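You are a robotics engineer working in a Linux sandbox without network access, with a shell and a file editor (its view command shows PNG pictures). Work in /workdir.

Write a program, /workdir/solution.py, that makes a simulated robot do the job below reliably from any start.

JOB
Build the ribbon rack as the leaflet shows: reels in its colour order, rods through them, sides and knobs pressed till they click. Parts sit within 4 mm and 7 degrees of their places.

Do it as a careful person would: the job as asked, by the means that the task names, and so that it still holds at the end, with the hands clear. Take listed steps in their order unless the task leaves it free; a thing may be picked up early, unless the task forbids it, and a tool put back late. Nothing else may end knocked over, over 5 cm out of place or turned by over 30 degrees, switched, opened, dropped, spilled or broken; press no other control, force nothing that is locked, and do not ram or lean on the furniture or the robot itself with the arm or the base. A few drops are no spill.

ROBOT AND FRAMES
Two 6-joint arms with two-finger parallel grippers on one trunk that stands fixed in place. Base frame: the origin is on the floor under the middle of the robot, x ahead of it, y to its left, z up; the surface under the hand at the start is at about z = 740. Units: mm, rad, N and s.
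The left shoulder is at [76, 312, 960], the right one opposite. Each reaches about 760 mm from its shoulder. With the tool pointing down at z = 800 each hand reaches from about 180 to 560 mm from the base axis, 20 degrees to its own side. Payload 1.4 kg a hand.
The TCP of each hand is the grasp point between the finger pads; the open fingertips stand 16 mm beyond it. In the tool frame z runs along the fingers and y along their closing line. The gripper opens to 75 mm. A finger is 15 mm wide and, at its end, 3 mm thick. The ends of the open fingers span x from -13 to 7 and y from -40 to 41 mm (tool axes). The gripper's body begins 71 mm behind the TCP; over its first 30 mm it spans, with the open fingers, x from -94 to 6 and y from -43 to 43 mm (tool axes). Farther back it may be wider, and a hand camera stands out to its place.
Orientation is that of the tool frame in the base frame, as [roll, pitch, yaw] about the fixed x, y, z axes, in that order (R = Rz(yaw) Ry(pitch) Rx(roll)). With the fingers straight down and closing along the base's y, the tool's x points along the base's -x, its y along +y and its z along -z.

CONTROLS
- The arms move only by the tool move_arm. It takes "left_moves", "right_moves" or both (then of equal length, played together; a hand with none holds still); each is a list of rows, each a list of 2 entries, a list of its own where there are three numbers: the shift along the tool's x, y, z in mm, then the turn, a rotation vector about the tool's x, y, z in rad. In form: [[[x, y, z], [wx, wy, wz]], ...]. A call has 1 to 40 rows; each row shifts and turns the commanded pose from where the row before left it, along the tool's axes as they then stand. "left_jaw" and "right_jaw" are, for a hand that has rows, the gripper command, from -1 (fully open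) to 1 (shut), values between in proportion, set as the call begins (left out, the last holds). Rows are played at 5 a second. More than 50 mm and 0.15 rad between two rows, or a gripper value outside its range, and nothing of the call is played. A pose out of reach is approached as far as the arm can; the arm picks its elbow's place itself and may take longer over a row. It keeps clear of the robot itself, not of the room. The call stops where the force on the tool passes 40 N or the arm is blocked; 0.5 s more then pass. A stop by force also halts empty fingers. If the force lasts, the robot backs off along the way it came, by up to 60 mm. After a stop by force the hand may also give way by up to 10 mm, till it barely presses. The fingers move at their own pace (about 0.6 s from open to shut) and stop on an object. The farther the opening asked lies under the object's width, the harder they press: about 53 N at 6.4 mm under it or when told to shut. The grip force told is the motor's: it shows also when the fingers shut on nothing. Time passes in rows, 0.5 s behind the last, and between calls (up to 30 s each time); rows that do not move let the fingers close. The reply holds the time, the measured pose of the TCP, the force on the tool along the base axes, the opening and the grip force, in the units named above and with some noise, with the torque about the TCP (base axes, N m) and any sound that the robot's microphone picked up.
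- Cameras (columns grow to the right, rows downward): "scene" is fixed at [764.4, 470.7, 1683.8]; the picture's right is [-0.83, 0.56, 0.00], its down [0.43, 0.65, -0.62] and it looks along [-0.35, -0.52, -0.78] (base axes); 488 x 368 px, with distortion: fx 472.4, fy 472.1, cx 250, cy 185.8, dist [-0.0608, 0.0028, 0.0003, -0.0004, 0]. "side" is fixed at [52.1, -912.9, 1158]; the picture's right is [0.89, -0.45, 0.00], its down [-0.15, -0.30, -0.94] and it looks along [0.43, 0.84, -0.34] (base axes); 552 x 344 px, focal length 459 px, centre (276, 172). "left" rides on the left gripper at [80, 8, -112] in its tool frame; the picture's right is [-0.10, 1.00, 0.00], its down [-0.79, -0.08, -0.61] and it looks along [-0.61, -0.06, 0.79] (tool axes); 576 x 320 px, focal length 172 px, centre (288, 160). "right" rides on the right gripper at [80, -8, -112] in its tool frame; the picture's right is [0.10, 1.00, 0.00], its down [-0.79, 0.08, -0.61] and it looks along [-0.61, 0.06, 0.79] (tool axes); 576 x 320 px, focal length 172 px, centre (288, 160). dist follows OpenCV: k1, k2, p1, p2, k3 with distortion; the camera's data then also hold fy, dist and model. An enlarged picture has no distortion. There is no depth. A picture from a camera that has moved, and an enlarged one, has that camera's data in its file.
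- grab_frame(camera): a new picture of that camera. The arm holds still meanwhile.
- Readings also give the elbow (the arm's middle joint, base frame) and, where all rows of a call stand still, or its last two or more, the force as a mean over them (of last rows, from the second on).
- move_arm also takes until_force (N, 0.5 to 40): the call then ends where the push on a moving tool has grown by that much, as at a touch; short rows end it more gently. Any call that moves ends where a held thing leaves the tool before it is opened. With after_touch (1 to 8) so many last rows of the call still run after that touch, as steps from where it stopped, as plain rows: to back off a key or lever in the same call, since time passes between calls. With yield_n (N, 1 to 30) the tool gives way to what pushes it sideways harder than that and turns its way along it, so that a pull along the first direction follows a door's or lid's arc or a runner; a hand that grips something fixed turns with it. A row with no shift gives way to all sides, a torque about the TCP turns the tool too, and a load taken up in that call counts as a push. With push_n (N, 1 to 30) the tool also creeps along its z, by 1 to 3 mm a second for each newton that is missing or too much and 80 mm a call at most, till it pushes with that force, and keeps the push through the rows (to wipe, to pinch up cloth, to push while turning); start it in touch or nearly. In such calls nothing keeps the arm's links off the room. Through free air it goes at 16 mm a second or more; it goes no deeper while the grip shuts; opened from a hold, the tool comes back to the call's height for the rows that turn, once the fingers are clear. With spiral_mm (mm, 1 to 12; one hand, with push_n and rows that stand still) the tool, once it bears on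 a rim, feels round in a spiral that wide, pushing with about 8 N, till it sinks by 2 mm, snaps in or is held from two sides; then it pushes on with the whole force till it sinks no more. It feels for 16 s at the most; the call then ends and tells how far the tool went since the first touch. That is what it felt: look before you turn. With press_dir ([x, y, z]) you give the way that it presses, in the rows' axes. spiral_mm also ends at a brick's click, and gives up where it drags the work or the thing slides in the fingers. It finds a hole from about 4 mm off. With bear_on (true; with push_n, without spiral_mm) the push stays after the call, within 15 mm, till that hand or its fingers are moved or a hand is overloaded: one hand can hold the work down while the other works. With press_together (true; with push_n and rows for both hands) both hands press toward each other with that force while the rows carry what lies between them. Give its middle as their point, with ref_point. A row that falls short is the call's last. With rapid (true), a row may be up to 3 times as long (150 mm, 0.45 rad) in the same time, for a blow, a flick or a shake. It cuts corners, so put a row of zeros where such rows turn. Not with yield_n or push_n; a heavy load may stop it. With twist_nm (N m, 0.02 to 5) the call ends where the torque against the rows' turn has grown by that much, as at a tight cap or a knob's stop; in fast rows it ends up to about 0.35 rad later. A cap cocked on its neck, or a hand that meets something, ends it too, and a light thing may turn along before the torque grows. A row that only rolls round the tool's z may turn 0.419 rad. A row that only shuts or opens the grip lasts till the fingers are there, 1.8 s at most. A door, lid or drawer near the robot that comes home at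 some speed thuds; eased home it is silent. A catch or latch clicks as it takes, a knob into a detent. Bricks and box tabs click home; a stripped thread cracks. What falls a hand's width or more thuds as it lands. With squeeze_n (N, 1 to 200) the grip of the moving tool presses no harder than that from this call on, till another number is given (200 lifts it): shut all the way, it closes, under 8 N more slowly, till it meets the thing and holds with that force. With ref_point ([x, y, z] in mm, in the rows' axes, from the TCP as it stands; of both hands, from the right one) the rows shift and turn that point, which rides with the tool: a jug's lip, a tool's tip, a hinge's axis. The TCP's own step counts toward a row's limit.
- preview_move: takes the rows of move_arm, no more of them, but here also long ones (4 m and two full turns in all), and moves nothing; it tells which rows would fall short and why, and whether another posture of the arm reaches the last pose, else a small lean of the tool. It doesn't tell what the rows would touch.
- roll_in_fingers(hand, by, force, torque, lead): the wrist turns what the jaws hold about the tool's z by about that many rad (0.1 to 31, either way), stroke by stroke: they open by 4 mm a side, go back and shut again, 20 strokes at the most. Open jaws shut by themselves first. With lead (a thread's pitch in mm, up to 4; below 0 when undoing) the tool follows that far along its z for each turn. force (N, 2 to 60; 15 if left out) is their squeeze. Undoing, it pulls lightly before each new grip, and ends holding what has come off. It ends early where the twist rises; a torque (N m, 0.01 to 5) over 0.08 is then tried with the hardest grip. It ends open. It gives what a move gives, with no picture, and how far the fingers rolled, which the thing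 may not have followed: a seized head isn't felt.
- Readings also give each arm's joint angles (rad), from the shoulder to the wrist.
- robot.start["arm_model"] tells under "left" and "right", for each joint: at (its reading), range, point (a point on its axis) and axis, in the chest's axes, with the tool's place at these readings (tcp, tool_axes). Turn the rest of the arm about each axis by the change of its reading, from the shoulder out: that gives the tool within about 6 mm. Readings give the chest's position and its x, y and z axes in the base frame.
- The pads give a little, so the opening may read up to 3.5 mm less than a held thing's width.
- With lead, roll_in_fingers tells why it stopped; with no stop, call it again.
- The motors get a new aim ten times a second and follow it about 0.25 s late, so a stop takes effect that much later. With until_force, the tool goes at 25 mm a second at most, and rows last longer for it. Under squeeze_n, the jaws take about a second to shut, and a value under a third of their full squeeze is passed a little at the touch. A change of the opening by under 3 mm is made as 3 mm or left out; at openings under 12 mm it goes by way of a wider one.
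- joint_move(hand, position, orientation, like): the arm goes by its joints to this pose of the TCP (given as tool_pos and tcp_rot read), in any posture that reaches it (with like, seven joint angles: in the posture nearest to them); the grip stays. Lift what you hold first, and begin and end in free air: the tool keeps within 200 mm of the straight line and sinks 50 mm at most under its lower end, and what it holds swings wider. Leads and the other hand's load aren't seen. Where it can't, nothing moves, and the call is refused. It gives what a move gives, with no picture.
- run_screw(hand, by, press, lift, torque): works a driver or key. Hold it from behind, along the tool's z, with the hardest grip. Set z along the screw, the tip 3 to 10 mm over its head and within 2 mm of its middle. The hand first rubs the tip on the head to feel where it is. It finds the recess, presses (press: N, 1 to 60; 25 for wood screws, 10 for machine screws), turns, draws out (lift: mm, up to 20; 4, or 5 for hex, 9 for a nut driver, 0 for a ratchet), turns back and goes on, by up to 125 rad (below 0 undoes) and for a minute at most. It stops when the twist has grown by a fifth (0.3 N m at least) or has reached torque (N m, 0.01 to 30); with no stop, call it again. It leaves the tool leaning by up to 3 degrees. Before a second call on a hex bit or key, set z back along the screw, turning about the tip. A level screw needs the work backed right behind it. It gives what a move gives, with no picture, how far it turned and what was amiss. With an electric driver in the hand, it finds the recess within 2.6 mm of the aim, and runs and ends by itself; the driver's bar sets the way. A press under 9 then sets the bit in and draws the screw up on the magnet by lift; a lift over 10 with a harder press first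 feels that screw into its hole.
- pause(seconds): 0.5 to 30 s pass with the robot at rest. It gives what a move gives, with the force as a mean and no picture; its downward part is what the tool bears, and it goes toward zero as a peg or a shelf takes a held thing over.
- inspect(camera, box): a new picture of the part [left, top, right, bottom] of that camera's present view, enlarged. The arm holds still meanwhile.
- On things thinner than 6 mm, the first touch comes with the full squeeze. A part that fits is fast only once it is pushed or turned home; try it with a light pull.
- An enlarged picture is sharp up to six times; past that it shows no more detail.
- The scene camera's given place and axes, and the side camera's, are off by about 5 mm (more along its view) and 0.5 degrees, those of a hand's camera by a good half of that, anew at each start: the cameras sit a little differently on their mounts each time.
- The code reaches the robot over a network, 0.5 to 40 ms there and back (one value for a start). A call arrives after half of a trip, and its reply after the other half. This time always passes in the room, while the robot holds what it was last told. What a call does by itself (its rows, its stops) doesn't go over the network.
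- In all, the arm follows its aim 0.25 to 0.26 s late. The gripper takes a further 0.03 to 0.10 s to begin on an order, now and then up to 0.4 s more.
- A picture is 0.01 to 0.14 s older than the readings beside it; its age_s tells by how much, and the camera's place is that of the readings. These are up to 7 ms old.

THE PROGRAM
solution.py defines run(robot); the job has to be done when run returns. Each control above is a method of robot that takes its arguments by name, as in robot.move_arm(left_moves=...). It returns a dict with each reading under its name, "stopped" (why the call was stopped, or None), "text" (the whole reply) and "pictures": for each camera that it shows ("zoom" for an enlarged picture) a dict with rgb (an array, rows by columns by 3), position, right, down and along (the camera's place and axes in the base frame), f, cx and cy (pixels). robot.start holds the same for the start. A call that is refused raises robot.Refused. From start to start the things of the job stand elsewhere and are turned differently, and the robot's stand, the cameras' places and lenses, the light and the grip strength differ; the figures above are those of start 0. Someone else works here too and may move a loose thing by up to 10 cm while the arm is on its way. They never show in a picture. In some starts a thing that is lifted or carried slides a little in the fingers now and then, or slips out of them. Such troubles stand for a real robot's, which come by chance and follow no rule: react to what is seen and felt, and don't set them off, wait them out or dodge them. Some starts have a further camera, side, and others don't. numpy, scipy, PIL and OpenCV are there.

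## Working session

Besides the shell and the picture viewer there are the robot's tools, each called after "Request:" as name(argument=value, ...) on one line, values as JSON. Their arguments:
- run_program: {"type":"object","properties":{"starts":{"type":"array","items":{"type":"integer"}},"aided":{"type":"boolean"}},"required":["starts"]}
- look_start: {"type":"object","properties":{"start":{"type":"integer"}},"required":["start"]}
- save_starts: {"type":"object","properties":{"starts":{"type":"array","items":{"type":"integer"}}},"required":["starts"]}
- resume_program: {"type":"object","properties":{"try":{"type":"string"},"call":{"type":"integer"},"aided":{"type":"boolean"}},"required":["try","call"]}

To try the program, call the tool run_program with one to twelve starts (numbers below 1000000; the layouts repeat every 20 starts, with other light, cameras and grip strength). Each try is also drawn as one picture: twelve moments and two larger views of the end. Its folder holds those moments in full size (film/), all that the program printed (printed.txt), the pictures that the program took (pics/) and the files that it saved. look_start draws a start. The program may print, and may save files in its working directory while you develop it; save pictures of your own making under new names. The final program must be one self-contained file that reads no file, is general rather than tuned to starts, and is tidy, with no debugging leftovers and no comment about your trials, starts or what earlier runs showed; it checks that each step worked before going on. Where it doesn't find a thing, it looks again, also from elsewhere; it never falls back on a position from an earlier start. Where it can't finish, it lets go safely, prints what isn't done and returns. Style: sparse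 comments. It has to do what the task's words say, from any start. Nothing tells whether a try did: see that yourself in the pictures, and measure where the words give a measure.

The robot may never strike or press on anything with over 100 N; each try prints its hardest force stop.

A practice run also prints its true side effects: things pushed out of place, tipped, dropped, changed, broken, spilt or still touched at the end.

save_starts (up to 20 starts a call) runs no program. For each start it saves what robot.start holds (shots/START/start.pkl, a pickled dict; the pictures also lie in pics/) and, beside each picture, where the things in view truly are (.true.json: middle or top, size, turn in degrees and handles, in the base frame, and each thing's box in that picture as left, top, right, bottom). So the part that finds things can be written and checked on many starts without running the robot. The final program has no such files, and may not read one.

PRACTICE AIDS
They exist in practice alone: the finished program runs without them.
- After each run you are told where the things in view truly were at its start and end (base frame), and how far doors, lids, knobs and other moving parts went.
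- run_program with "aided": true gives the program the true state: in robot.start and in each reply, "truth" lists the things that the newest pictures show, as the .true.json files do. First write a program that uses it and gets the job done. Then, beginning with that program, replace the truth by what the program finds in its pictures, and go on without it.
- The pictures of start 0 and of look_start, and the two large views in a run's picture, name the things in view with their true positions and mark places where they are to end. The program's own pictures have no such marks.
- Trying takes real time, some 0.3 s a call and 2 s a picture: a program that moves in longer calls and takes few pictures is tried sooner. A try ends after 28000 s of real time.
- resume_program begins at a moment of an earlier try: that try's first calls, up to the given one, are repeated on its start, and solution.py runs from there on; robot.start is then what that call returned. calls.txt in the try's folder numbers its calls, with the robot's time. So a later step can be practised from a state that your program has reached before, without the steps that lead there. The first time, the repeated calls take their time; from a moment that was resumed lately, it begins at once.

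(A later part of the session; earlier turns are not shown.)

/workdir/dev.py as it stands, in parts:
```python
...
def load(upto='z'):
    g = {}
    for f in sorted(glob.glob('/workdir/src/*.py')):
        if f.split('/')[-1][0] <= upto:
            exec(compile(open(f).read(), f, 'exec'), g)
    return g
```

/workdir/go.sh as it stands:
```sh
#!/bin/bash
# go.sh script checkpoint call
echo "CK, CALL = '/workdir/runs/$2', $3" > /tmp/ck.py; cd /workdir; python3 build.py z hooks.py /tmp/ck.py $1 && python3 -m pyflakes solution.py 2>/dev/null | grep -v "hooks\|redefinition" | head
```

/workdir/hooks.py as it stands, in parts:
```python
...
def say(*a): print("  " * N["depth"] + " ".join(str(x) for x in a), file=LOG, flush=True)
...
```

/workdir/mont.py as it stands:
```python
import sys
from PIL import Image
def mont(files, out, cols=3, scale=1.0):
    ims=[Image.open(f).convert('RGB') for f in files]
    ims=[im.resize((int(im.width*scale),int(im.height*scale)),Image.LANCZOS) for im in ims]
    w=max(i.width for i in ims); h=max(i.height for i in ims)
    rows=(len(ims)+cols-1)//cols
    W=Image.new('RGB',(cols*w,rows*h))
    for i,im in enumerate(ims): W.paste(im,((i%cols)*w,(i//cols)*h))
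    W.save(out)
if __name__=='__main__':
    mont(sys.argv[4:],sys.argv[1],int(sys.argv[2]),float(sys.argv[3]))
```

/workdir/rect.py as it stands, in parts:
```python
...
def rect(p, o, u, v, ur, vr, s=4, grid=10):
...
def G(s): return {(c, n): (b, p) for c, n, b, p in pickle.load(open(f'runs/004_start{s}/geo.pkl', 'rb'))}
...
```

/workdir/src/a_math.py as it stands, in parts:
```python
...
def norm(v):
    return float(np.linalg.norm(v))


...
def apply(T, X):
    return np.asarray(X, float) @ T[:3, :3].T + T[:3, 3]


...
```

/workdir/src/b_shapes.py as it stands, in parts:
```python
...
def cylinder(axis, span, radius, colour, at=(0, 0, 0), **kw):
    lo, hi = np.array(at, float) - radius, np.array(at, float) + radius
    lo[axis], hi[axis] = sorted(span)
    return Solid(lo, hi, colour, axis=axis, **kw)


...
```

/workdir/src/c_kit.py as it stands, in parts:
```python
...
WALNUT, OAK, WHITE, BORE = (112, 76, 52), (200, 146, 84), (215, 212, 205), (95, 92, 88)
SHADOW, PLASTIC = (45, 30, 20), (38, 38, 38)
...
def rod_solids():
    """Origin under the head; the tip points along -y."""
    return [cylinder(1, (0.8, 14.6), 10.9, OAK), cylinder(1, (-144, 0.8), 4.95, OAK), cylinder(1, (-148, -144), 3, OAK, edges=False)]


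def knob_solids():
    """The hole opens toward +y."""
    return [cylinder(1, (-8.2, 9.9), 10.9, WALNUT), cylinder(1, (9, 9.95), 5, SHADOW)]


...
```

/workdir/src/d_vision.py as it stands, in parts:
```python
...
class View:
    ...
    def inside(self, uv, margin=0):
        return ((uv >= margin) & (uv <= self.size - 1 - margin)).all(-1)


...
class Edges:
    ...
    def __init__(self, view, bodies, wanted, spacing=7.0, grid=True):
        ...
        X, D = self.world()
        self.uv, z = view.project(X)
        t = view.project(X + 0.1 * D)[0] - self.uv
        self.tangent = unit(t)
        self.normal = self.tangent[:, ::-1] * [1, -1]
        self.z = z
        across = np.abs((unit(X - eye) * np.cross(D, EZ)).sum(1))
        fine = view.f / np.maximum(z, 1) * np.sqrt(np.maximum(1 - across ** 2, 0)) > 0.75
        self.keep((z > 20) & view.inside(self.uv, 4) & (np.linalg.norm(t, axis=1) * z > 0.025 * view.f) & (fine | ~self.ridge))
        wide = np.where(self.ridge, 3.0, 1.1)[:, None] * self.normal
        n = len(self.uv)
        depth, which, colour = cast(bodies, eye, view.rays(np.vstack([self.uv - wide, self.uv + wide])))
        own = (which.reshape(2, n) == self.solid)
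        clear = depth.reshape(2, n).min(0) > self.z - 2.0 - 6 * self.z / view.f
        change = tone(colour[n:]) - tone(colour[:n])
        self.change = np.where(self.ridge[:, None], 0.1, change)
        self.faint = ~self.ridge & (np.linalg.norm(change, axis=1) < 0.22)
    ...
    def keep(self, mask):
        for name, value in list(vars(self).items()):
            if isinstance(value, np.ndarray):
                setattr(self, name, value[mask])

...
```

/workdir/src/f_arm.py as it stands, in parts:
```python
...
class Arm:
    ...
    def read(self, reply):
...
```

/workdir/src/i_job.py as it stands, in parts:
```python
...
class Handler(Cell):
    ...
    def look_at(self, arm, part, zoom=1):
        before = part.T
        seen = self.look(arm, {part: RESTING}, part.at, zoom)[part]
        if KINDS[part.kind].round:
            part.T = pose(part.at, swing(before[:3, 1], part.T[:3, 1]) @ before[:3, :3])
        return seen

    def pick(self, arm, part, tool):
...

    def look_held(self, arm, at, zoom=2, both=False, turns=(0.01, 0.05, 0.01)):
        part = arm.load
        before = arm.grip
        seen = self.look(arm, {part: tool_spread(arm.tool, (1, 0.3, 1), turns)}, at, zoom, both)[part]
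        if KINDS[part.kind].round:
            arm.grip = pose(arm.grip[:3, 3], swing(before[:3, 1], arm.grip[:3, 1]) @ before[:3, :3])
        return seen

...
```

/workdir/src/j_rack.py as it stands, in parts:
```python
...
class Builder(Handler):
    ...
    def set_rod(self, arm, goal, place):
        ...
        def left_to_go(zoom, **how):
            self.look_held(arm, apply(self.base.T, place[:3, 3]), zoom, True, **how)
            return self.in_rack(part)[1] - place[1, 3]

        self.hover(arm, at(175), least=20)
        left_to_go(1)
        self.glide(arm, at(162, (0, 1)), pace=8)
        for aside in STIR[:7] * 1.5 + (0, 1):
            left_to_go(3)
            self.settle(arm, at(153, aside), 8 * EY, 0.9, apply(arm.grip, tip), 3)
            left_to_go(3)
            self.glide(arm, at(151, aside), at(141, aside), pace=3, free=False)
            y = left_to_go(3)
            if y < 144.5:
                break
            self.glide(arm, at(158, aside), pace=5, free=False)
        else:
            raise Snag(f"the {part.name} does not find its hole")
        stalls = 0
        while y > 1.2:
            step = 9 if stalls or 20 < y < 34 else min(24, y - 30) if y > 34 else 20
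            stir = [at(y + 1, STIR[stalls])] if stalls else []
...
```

View /workdir/v/m.png

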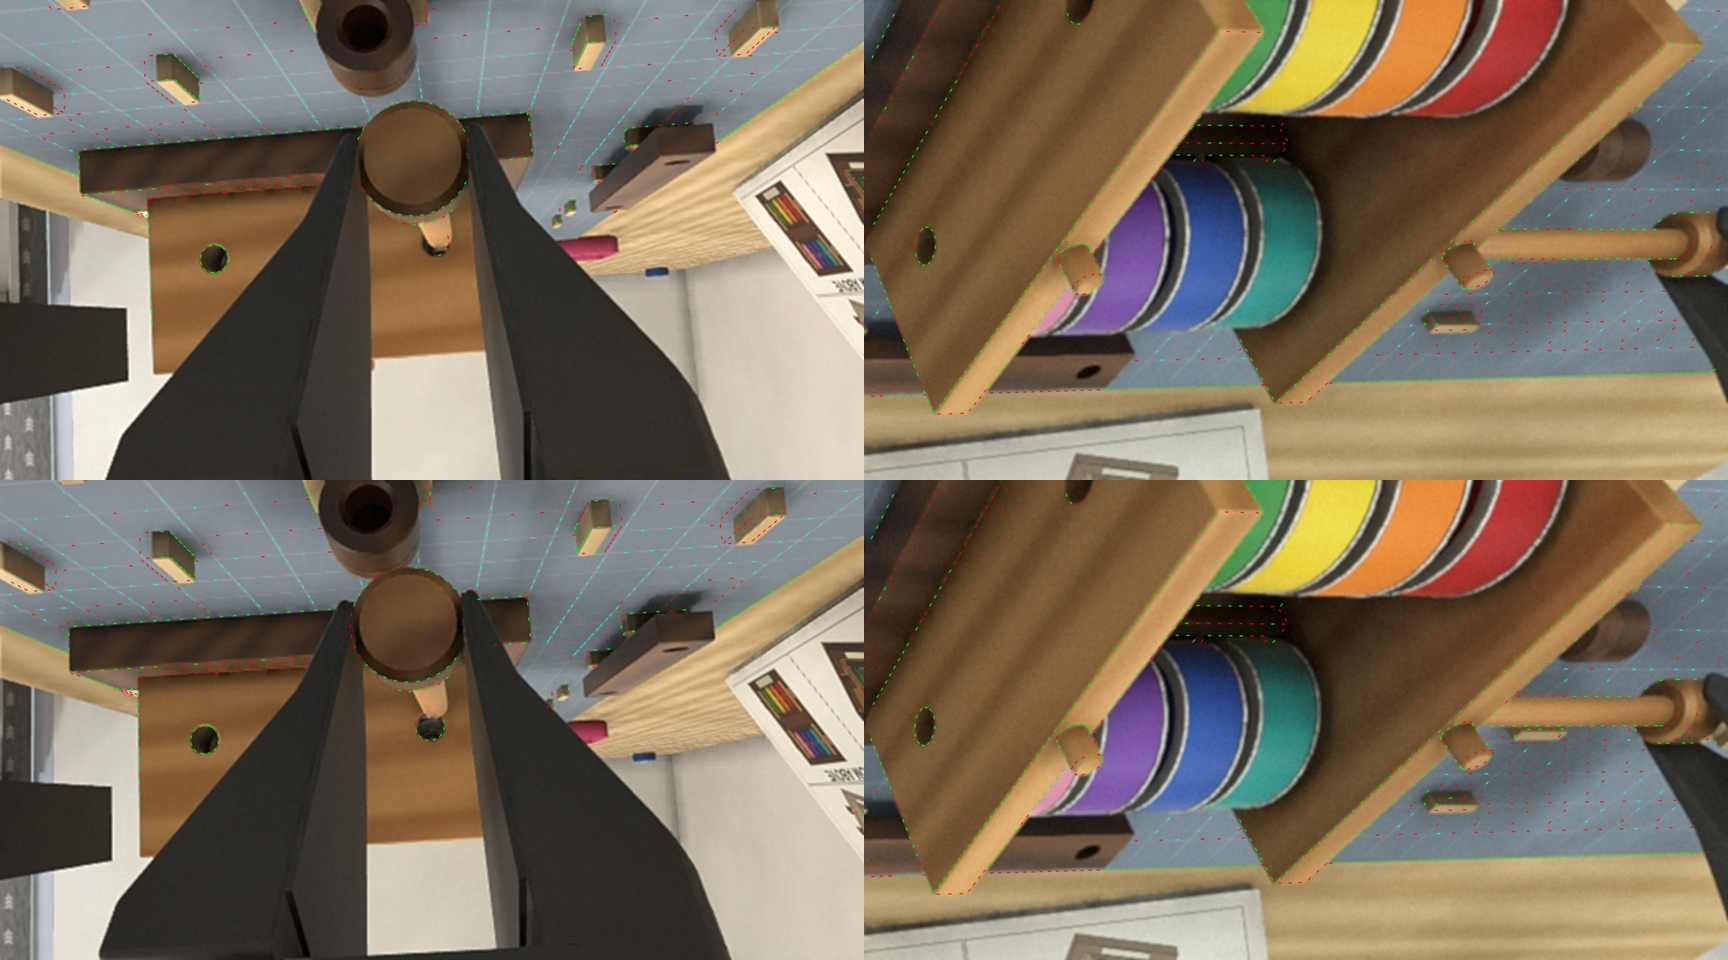

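```bash
cd /workdir; python3 mont.py v/m.png 2 0.75 runs/020_start0/ov/001.jpg runs/020_start0/ov/002.jpg runs/020_start0/ov/003.jpg runs/020_start0/ov/005.jpg; cat rect.py | head -40; cat dev.py; cat runs/020_start0/pics/341_zoom.json
```

```text
import numpy as np, pickle, cv2
def proj(p, X):
    d = np.asarray(X, float) - p["position"]
    z = d @ p["along"]
    return np.stack([p["cx"] + p["f"] * (d @ p["right"]) / z, p["cy"] + p["f"] * (d @ p["down"]) / z], -1)
def rect(p, o, u, v, ur, vr, s=4, grid=10):
    U, V = np.meshgrid(np.arange(ur[0], ur[1], 1 / s), np.arange(vr[0], vr[1], 1 / s))
    X = np.array(o) + U[..., None] * np.array(u) + V[..., None] * np.array(v)
    uv = proj(p, X).astype(np.float32) - 0.5
    im = cv2.remap(p['rgb'], uv[..., 0], uv[..., 1], cv2.INTER_CUBIC)
    im = np.clip(255*(im/255.)**0.75,0,255).astype(np.uint8)
    for a in range(int(np.ceil(ur[0] / grid)) * grid, ur[1], grid):
        x = int((a - ur[0]) * s); cv2.line(im, (x, 0), (x, 8), (255, 255, 0)); 
        if a%(2*grid)==0: cv2.putText(im, str(a), (x - 10, 20), 0, 0.38, (255, 255, 0))
    for a in range(int(np.ceil(vr[0] / grid)) * grid, vr[1], grid):
        y = int((a - vr[0]) * s); cv2.line(im, (0, y), (8, y), (255, 255, 0)); 
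        if a%(2*grid)==0: cv2.putText(im, str(a), (10, y + 4), 0, 0.38, (255, 255, 0))
    return im
def G(s): return {(c, n): (b, p) for c, n, b, p in pickle.load(open(f'runs/004_start{s}/geo.pkl', 'rb'))}
if __name__ == '__main__':
    g = G(6)
    b, p = g['side', 'base']; o = np.array([b[0], b[1], 776])
    a = rect(p, o, (1, 0, 0), (0, -1, 0), (-110, 110), (-110, 110))
    b, p = g['scene', 'base']
    c = rect(p, o, (1, 0, 0), (0, -1, 0), (-110, 110), (-110, 110))
    cv2.imwrite('v/a.png', np.hstack([a, c])[..., ::-1])
    b, p = g['scene', 'sideL']; o = np.array([b[0] + 39, b[1] + 375 - 6, 750])
    a = rect(p, o, (1, 0, 0), (0, 0, -1), (-90, 90), (-110, 10), s=5)
    b, p = g['scene', 'rodL']; o = np.array([b[0] + 39, b[1] + 305, 769])
    d = (p['position'] - o); d[0] = 0; d /= np.linalg.norm(d); v = np.cross(d, (1, 0, 0))
    c = rect(p, o, (1, 0, 0), -v, (-90, 90), (-30, 30), s=5)
    b, p = g['side', 'rodR']; o = np.array([b[0] + 39, b[1] - 305, 769])
    d = (p['position'] - o); d[0] = 0; d /= np.linalg.norm(d); v = np.cross(d, (1, 0, 0))
    e = rect(p, o, (1, 0, 0), -v, (-90, 90), (-30, 30), s=5)
    cv2.imwrite('v/b.png', np.hstack([a, np.vstack([c, e])])[..., ::-1])
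import glob, pickle, sys, time
def load(upto='z'):
    g = {}
    for f in sorted(glob.glob('/workdir/src/*.py')):
        if f.split('/')[-1][0] <= upto:
            exec(compile(open(f).read(), f, 'exec'), g)
    return g
{"position": [454.6, 238.4, 827.0], "right": [0.9936, -0.0728, 0.0868], "down": [-0.096, -0.1335, 0.9863], "along": [-0.0602, -0.9883, -0.1396], "f": 514.9, "cx": 276.0, "cy": 160.0, "age_s": 0.035}
```

View /workdir/v/m.png

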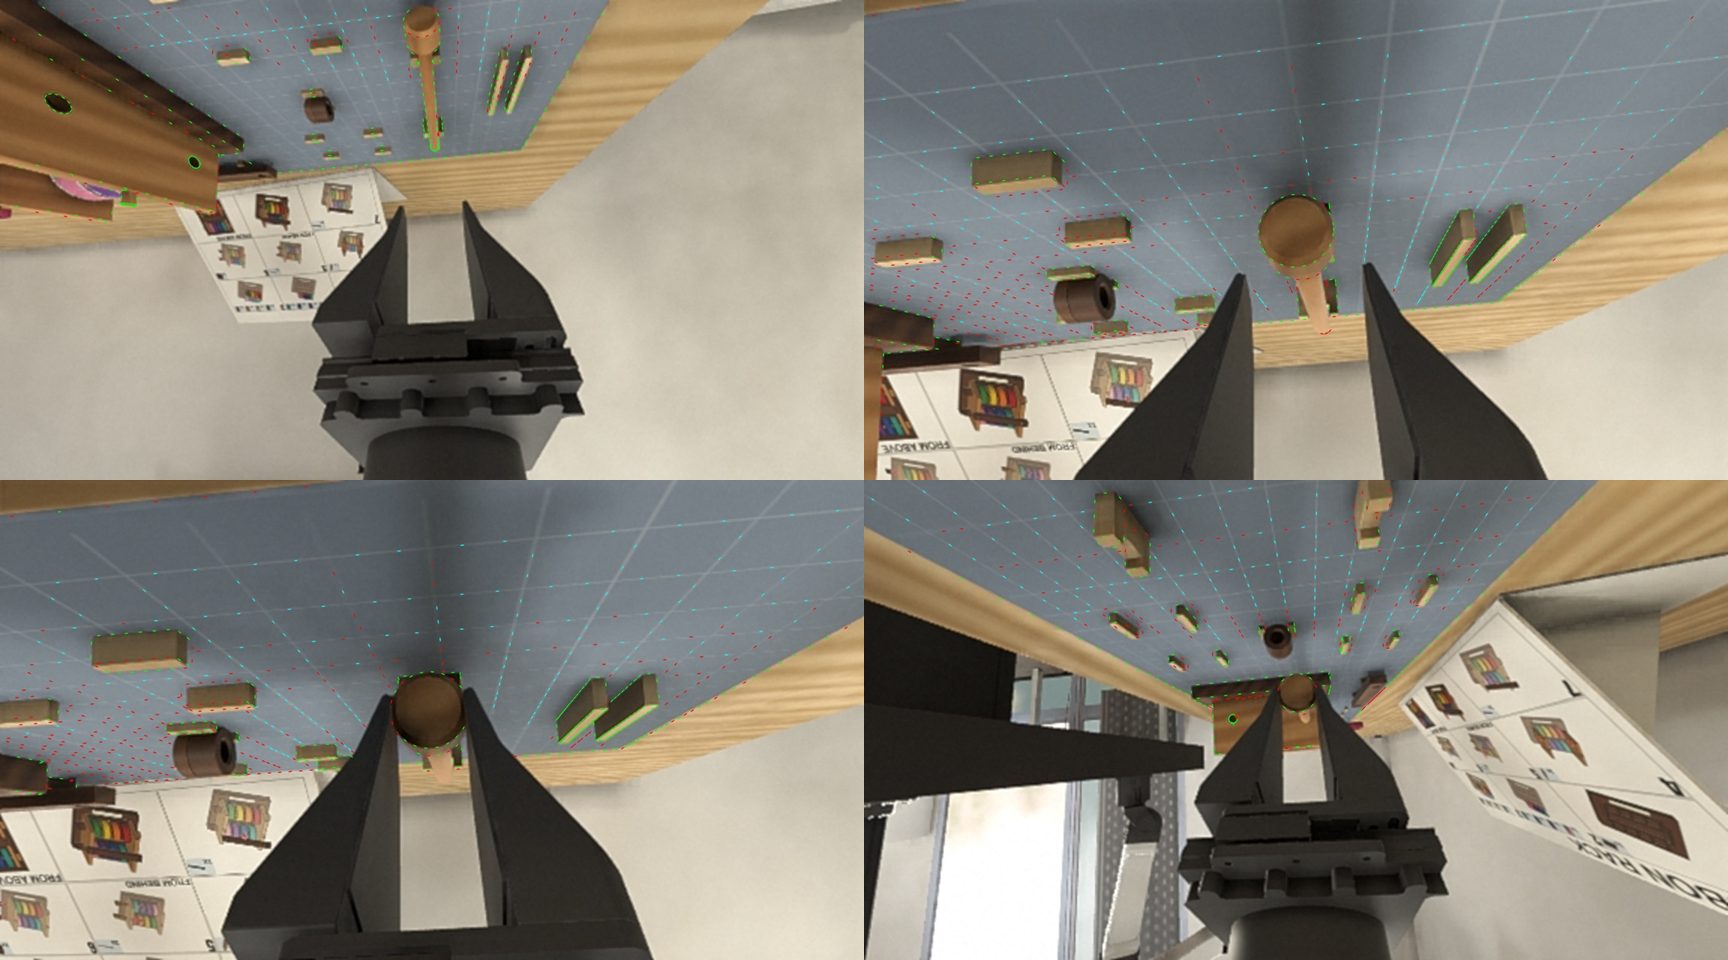

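```bash
cd /workdir; cat > t17.py <<'E'
from rect import *
import glob
ims=[]
for f in sorted(glob.glob('runs/004_start*/geo.pkl')):
    s=int(f.split('start')[1].split('/')[0]); g=G(s)
    print(s, list(g))
    for cam,n,y in (('scene','rodL',305),('side','rodR',-305)):
        if (cam,n) not in g: continue
        b,p=g[cam,n]; o=np.array([b[0]+39,b[1]+y,769]); d=p['position']-o; d[0]=0; d/=np.linalg.norm(d); v=np.cross(d,(1,0,0))
        ims.append(rect(p,o,(1,0,0),-v,(-90,90),(-18,18),s=8))
cv2.imwrite('v/b.png',np.vstack(ims)[...,::-1])
E
python3 t17.py
```

```text
0 [('scene', 'base'), ('scene', 'sideL'), ('scene', 'sideR'), ('scene', 'rodL'), ('scene', 'rodR'), ('scene', 'kL'), ('scene', 'kR'), ('scene', 'rail'), ('side', 'base'), ('side', 'sideL'), ('side', 'sideR'), ('side', 'rodL'), ('side', 'rodR'), ('side', 'kL'), ('side', 'kR'), ('side', 'rail')]
12 [('scene', 'base'), ('scene', 'sideL'), ('scene', 'sideR'), ('scene', 'rodL'), ('scene', 'rodR'), ('scene', 'kL'), ('scene', 'kR'), ('scene', 'rail'), ('side', 'base'), ('side', 'sideL'), ('side', 'sideR'), ('side', 'rodL'), ('side', 'rodR'), ('side', 'kL'), ('side', 'kR'), ('side', 'rail')]
6 [('scene', 'base'), ('scene', 'sideL'), ('scene', 'sideR'), ('scene', 'rodL'), ('scene', 'rodR'), ('scene', 'kL'), ('scene', 'kR'), ('scene', 'rail'), ('side', 'base'), ('side', 'sideL'), ('side', 'sideR'), ('side', 'rodL'), ('side', 'rodR'), ('side', 'kL'), ('side', 'kR'), ('side', 'rail')]
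```

View /workdir/v/b.png

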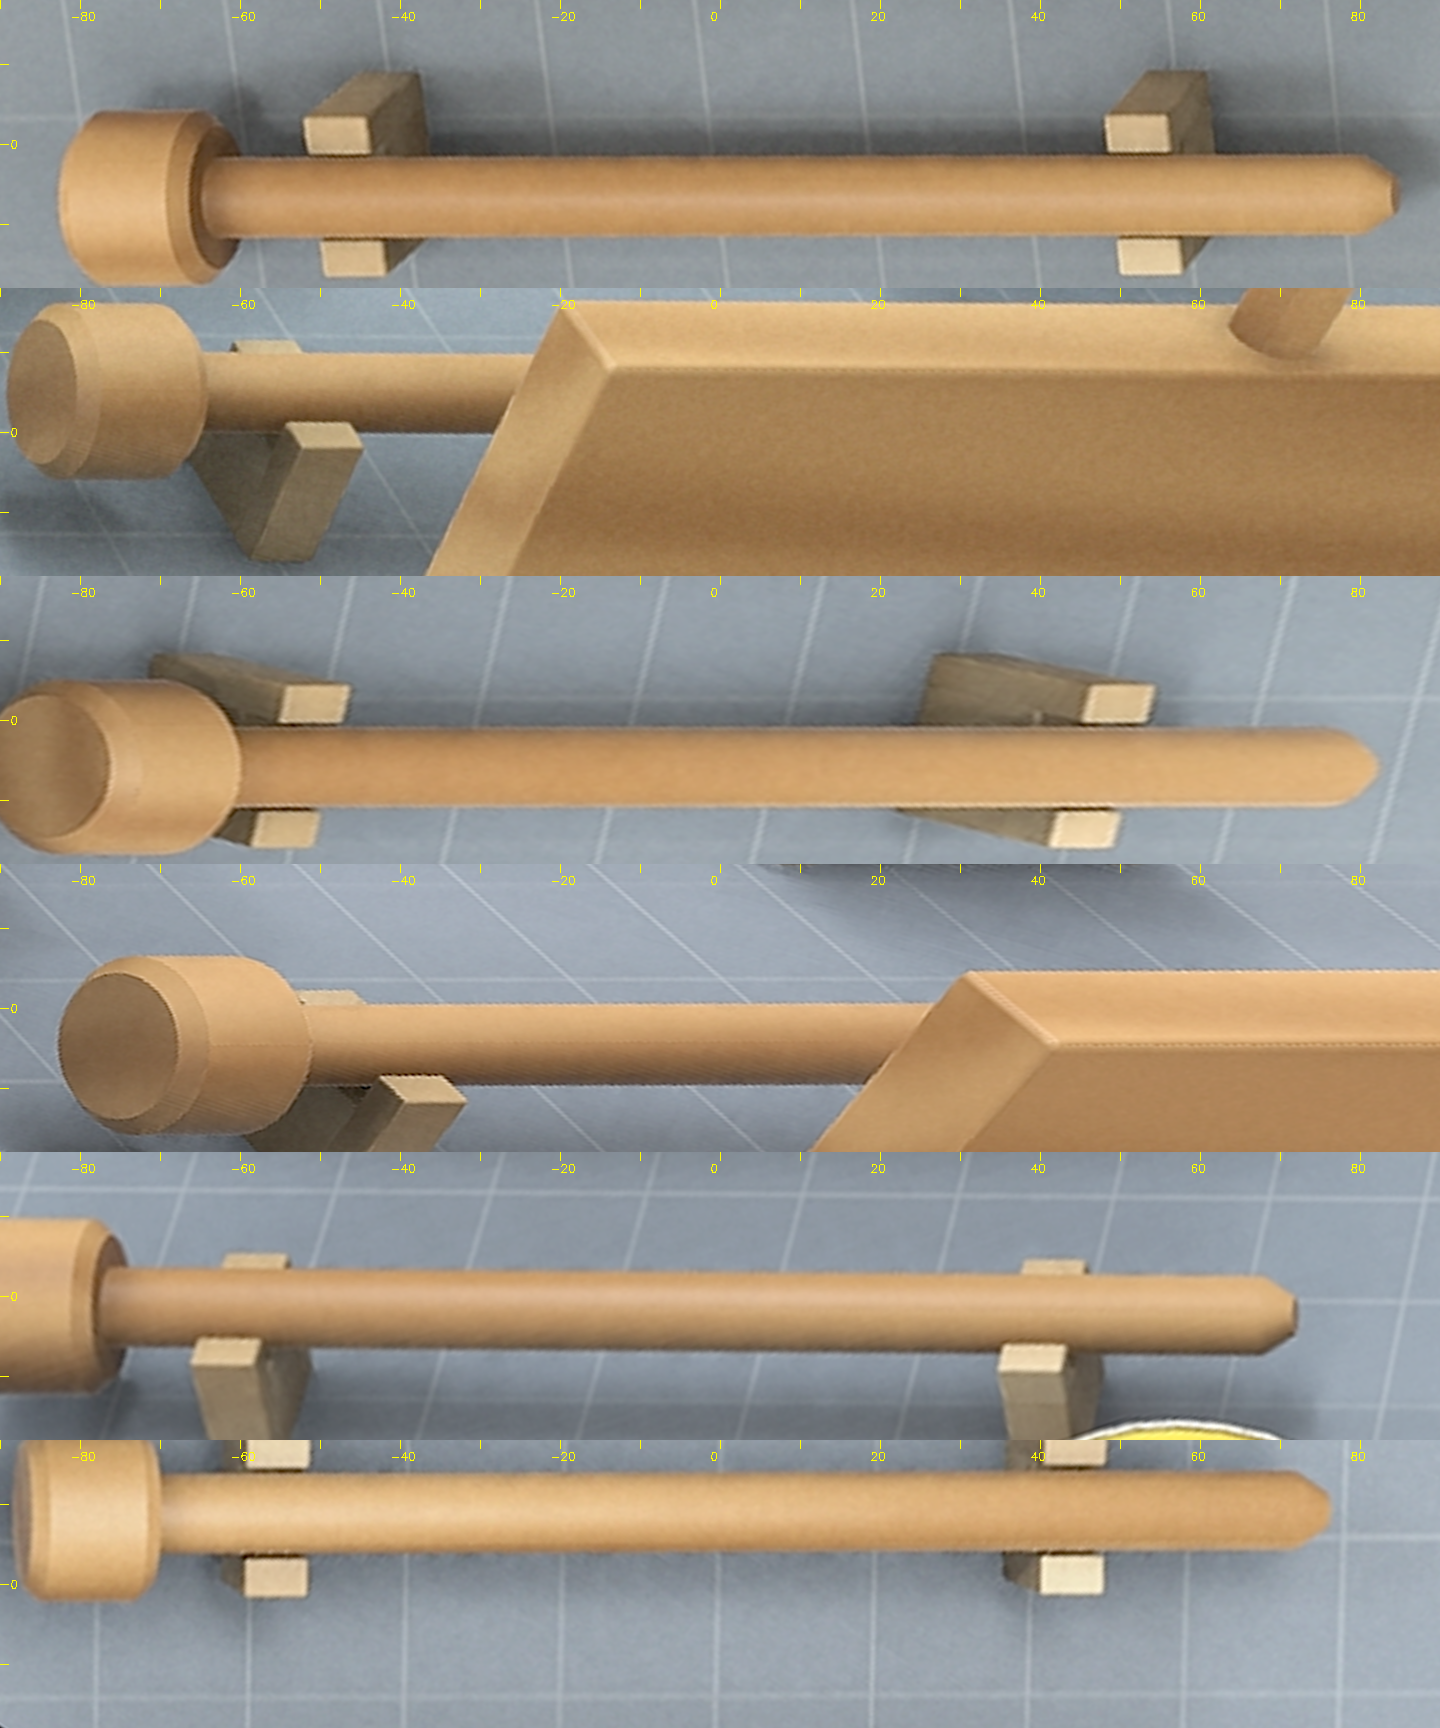

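```bash
cd /workdir; cat > t17.py <<'E'
from rect import *
import glob
ims=[]
for f in sorted(glob.glob('runs/004_start*/geo.pkl')):
    s=int(f.split('start')[1].split('/')[0]); g=G(s)
    row=[]
    for cam,n,y in (('scene','kL',200),('scene','kR',-200),('side','kL',200),('side','kR',-200)):
        b,p=g[cam,n]; o=np.array([b[0]+39,b[1]+y,761]); d=p['position']-o; d/=np.linalg.norm(d); u=np.array([0,1.,0]); u-=d*(u@d); u/=np.linalg.norm(u); v=np.cross(d,u)
        row.append(rect(p,o,u,-v,(-25,25),(-22,22),s=7))
    ims.append(np.hstack(row))
cv2.imwrite('v/b.png',np.vstack(ims)[...,::-1])
E
python3 t17.py; python3 - <<'E'
import json
for t in json.load(open('/workdir/shots/0/pics/'+sorted(__import__('os').listdir('/workdir/shots/0/pics'))[-1])) if 0 else []: pass
import glob
f=sorted(glob.glob('/workdir/shots/0/pics/*scene.true.json'))[0]
d=json.load(open(f))
for t in (d if isinstance(d,list) else d['things']):
    if any(k in str(t) for k in ('rod','knob')): print(t)
E
```

```text
{'name': 'rod', 'centre': [433.0, 165.0, 769.0], 'size': [22.0, 22.0, 164.0], 'yaw': -90.0, 'tilt': 90, 'foot_top_z': [755.0, 782.0], 'box': [265, 268, 330, 314]}
{'name': 'rod', 'centre': [433.0, -445.0, 769.0], 'size': [22.0, 22.0, 164.0], 'yaw': -90.0, 'tilt': 90, 'foot_top_z': [755.0, 782.0], 'box': [136, 108, 190, 136]}
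{'name': 'rod knob', 'centre': [433.0, 60.0, 761.0], 'size': [22.0, 22.0, 20.0], 'yaw': 0.0, 'tilt': 90, 'foot_top_z': [747.0, 774.0], 'box': [262, 252, 274, 264]}
{'name': 'rod knob', 'centre': [433.0, -340.0, 761.0], 'size': [22.0, 22.0, 20.0], 'yaw': 0.0, 'tilt': 90, 'foot_top_z': [747.0, 774.0], 'box': [177, 144, 187, 154]}
```

View /workdir/v/b.png

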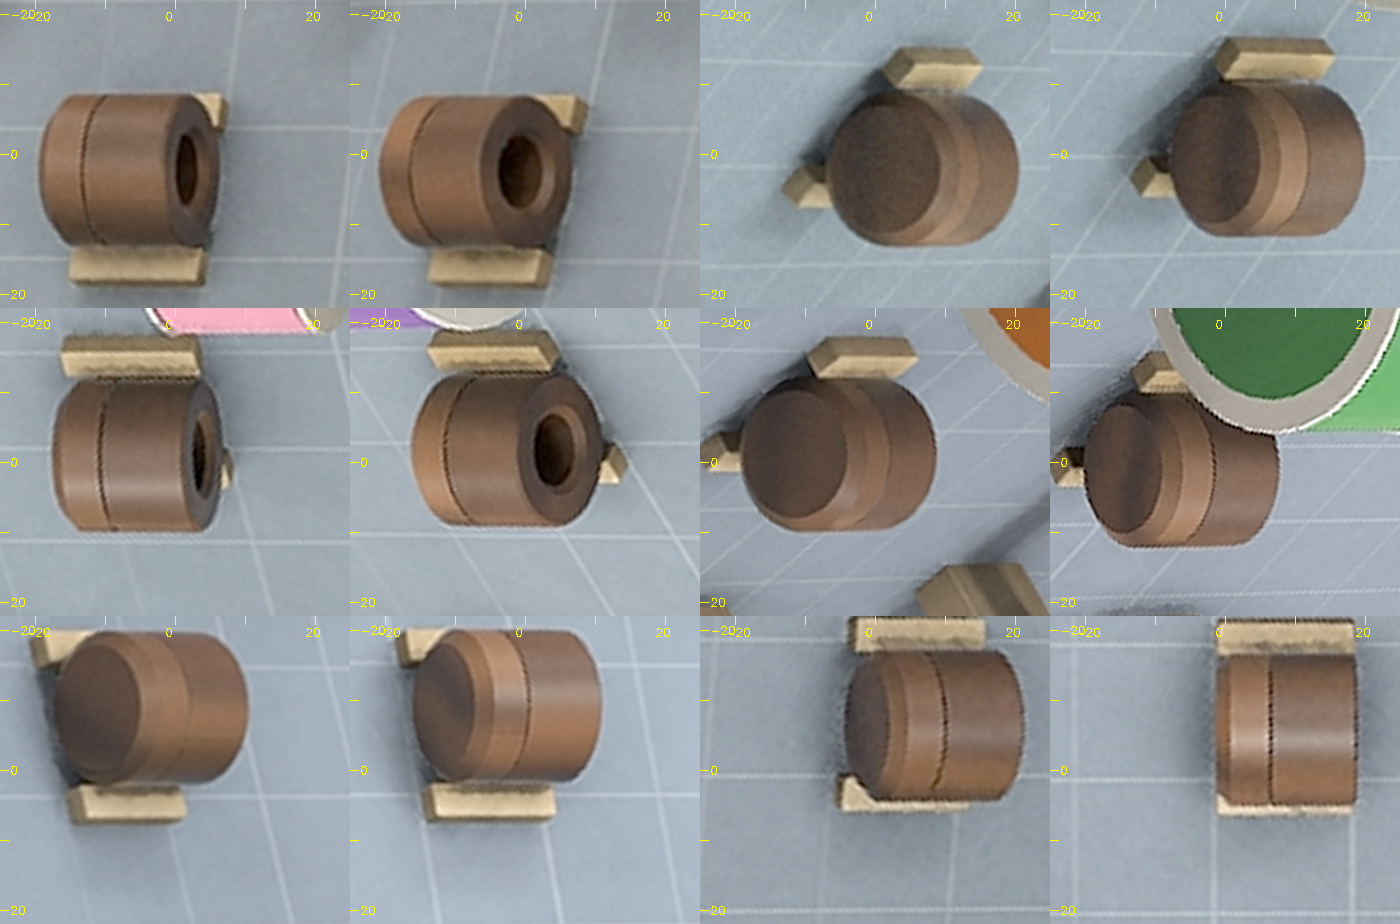

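```bash
cd /workdir; python3 - <<'E'
import re
def sub(f,a,b):
    s=open(f).read(); assert s.count(a)==1,(f,a,s.count(a)); open(f,'w').write(s.replace(a,b))
sub('src/c_kit.py','''    return [cylinder(1, (0.8, 14.6), 10.9, OAK), cylinder(1, (-144, 0.8), 4.95, OAK), cylinder(1, (-148, -144), 3, OAK, edges=False)]''',
'''    return [cylinder(1, (2, 14), 10.95, OAK), cylinder(1, (0, 16), 9, OAK), cylinder(1, (-144, 0), 4.95, OAK),
            cylinder(1, (-148, -144), 3.3, OAK, edges=False)]''')
sub('src/c_kit.py','''[cylinder(1, (-8.2, 9.9), 10.9, WALNUT), cylinder(1, (9, 9.95), 5, SHADOW)]''','''[cylinder(1, (-8, 9.9), 10.9, WALNUT), cylinder(1, (-10, -8), 9, WALNUT), cylinder(1, (9, 9.95), 5.1, SHADOW)]''')
sub('src/d_vision.py','''        self.keep((z > 20) & view.inside(self.uv, 4) & (np.linalg.norm(t, axis=1) * z > 0.025 * view.f) & (fine | ~self.ridge))''',
'''        slant = np.linalg.norm(t, axis=1) * 10 * z / view.f
        sparse = slant > np.where(self.ridge, 0.25, 0.05 + 0.2 * (np.arange(len(z)) * 0.618 % 1))
        self.keep((z > 20) & view.inside(self.uv, 4) & sparse & (fine | ~self.ridge))''')
sub('src/j_rack.py','left_to_go(3)\n            self.settle','left_to_go(4)\n            self.settle')
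s=open('src/j_rack.py').read().replace('left_to_go(3)','left_to_go(4)'); open('src/j_rack.py','w').write(s)
sub('src/j_rack.py','if y < 144.5:','if y < 145.5:')
sub('src/i_job.py','turns=(0.01, 0.05, 0.01)','turns=(0.015, 0.05, 0.015)')
sub('x9.py','66.3','67')
sub('hooks.py','''    return seen
def h_move''','''    for b in dict(loose):
        if b.kind in ("rod", "knob", "rail"):
            mid = apply(b.T, (0, -66, 0) if b.kind == "rod" else (0, 0, 0)); tr = [t for t in N["reply"].get("truth", []) if t["name"] == dict(rod="rod", knob="rod knob", rail="top rail")[b.kind]]
            if tr:
                t = min(tr, key=lambda t: norm(np.array(t["centre"]) - KIT0 - mid)); say("      truth-est", np.array(t["centre"]) - KIT0 - mid, "yaw", t.get("yaw"), "tilt", t.get("tilt"))
    return seen
KIT0 = np.array([398, -140, 750.0])
def h_move''')
E
grep -o "'name': '[a-z ]*'" -h <(python3 -c "
import json,glob
print(json.load(open(sorted(glob.glob('/workdir/shots/0/pics/*scene.true.json'))[0])))") | sort | uniq -c; ./go.sh x9.py 019_start0/ck_right_side.pkl 276
```

```text
      1 'name': 'blue ribbon reel'
      1 'name': 'green ribbon reel'
      1 'name': 'orange ribbon reel'
      1 'name': 'pink ribbon reel'
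      1 'name': 'purple ribbon reel'
      1 'name': 'rack base'
      2 'name': 'rack side'
      1 'name': 'red ribbon reel'
      2 'name': 'rod knob'
      2 'name': 'rod'
      1 'name': 'teal ribbon reel'
      1 'name': 'top rail'
      1 'name': 'yellow ribbon reel'
```

Request:
resume_program(try="019_start0", call=276, aided=true)

```text
start 0: the program ran to its end; ended at 798 s after 205 calls; force stops 0; side effects: ribbons board is still touched; picture: runs/021_start0/film.png
truly, at the start (base frame, mm): rod middle [433.0, 165.0, 769.0], turned -90.0 degrees; rod middle [433.0, -445.0, 769.0], turned -90.0 degrees; red ribbon reel middle [513.0, -305.0, 777.0], turned 180.0 degrees; orange ribbon reel middle [353.0, 25.0, 777.0], turned 180.0 degrees; yellow ribbon reel middle [513.0, 95.0, 777.0], turned 180.0 degrees; green ribbon reel middle [353.0, -375.0, 777.0], turned 180.0 degrees; teal ribbon reel middle [513.0, 25.0, 777.0], turned 180.0 degrees; blue ribbon reel middle [513.0, -375.0, 777.0], turned 180.0 degrees; purple ribbon reel middle [353.0, -305.0, 777.0], turned 180.0 degrees; pink ribbon reel middle [353.0, 95.0, 777.0], turned 180.0 degrees; top rail middle [543.0, -140.0, 764.0], turned -90.0 degrees; rack side middle [433.0, 235.0, 798.0], turned -90.0 degrees; rod knob middle [433.0, 60.0, 761.0], turned 0.0 degrees; rack side middle [433.0, -515.0, 798.0], turned -90.0 degrees; rod knob middle [433.0, -340.0, 761.0], turned 0.0 degrees; rack base middle [394.0, -140.0, 763.0], turned -90.0 degrees
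truly, at the end (base frame, mm): rod middle [443.0, -140.0, 794.0], turned -180.0 degrees; rod middle [353.0, -139.0, 794.0], turned -180.0 degrees; red ribbon reel middle [353.0, -101.0, 796.0], turned -2.0 degrees; orange ribbon reel middle [353.0, -129.0, 796.0], turned -180.0 degrees; yellow ribbon reel middle [354.0, -155.0, 796.0], turned 180.0 degrees; green ribbon reel middle [353.0, -180.0, 796.0], turned -179.0 degrees; teal ribbon reel middle [442.0, -102.0, 795.0], turned -180.0 degrees; blue ribbon reel middle [444.0, -128.0, 796.0], turned 180.0 degrees; purple ribbon reel middle [444.0, -155.0, 796.0], turned 0.0 degrees; pink ribbon reel middle [444.0, -180.0, 796.0], turned -180.0 degrees; top rail middle [543.0, -140.0, 764.0], turned -90.0 degrees; rack side middle [398.0, -80.0, 803.0], turned -90.0 degrees; rod knob middle [433.0, 60.0, 761.0], turned 0.0 degrees; rack side middle [398.0, -202.0, 803.0], turned -90.0 degrees; rod knob middle [354.0, -219.0, 794.0], turned 0.0 degrees; ribbon rack board middle [433.0, -140.0, 754.0], turned -90.0 degrees
took 875 {'move_arm': 720, 'grab_frame': 6, 'inspect': 90} 797.8 481
```

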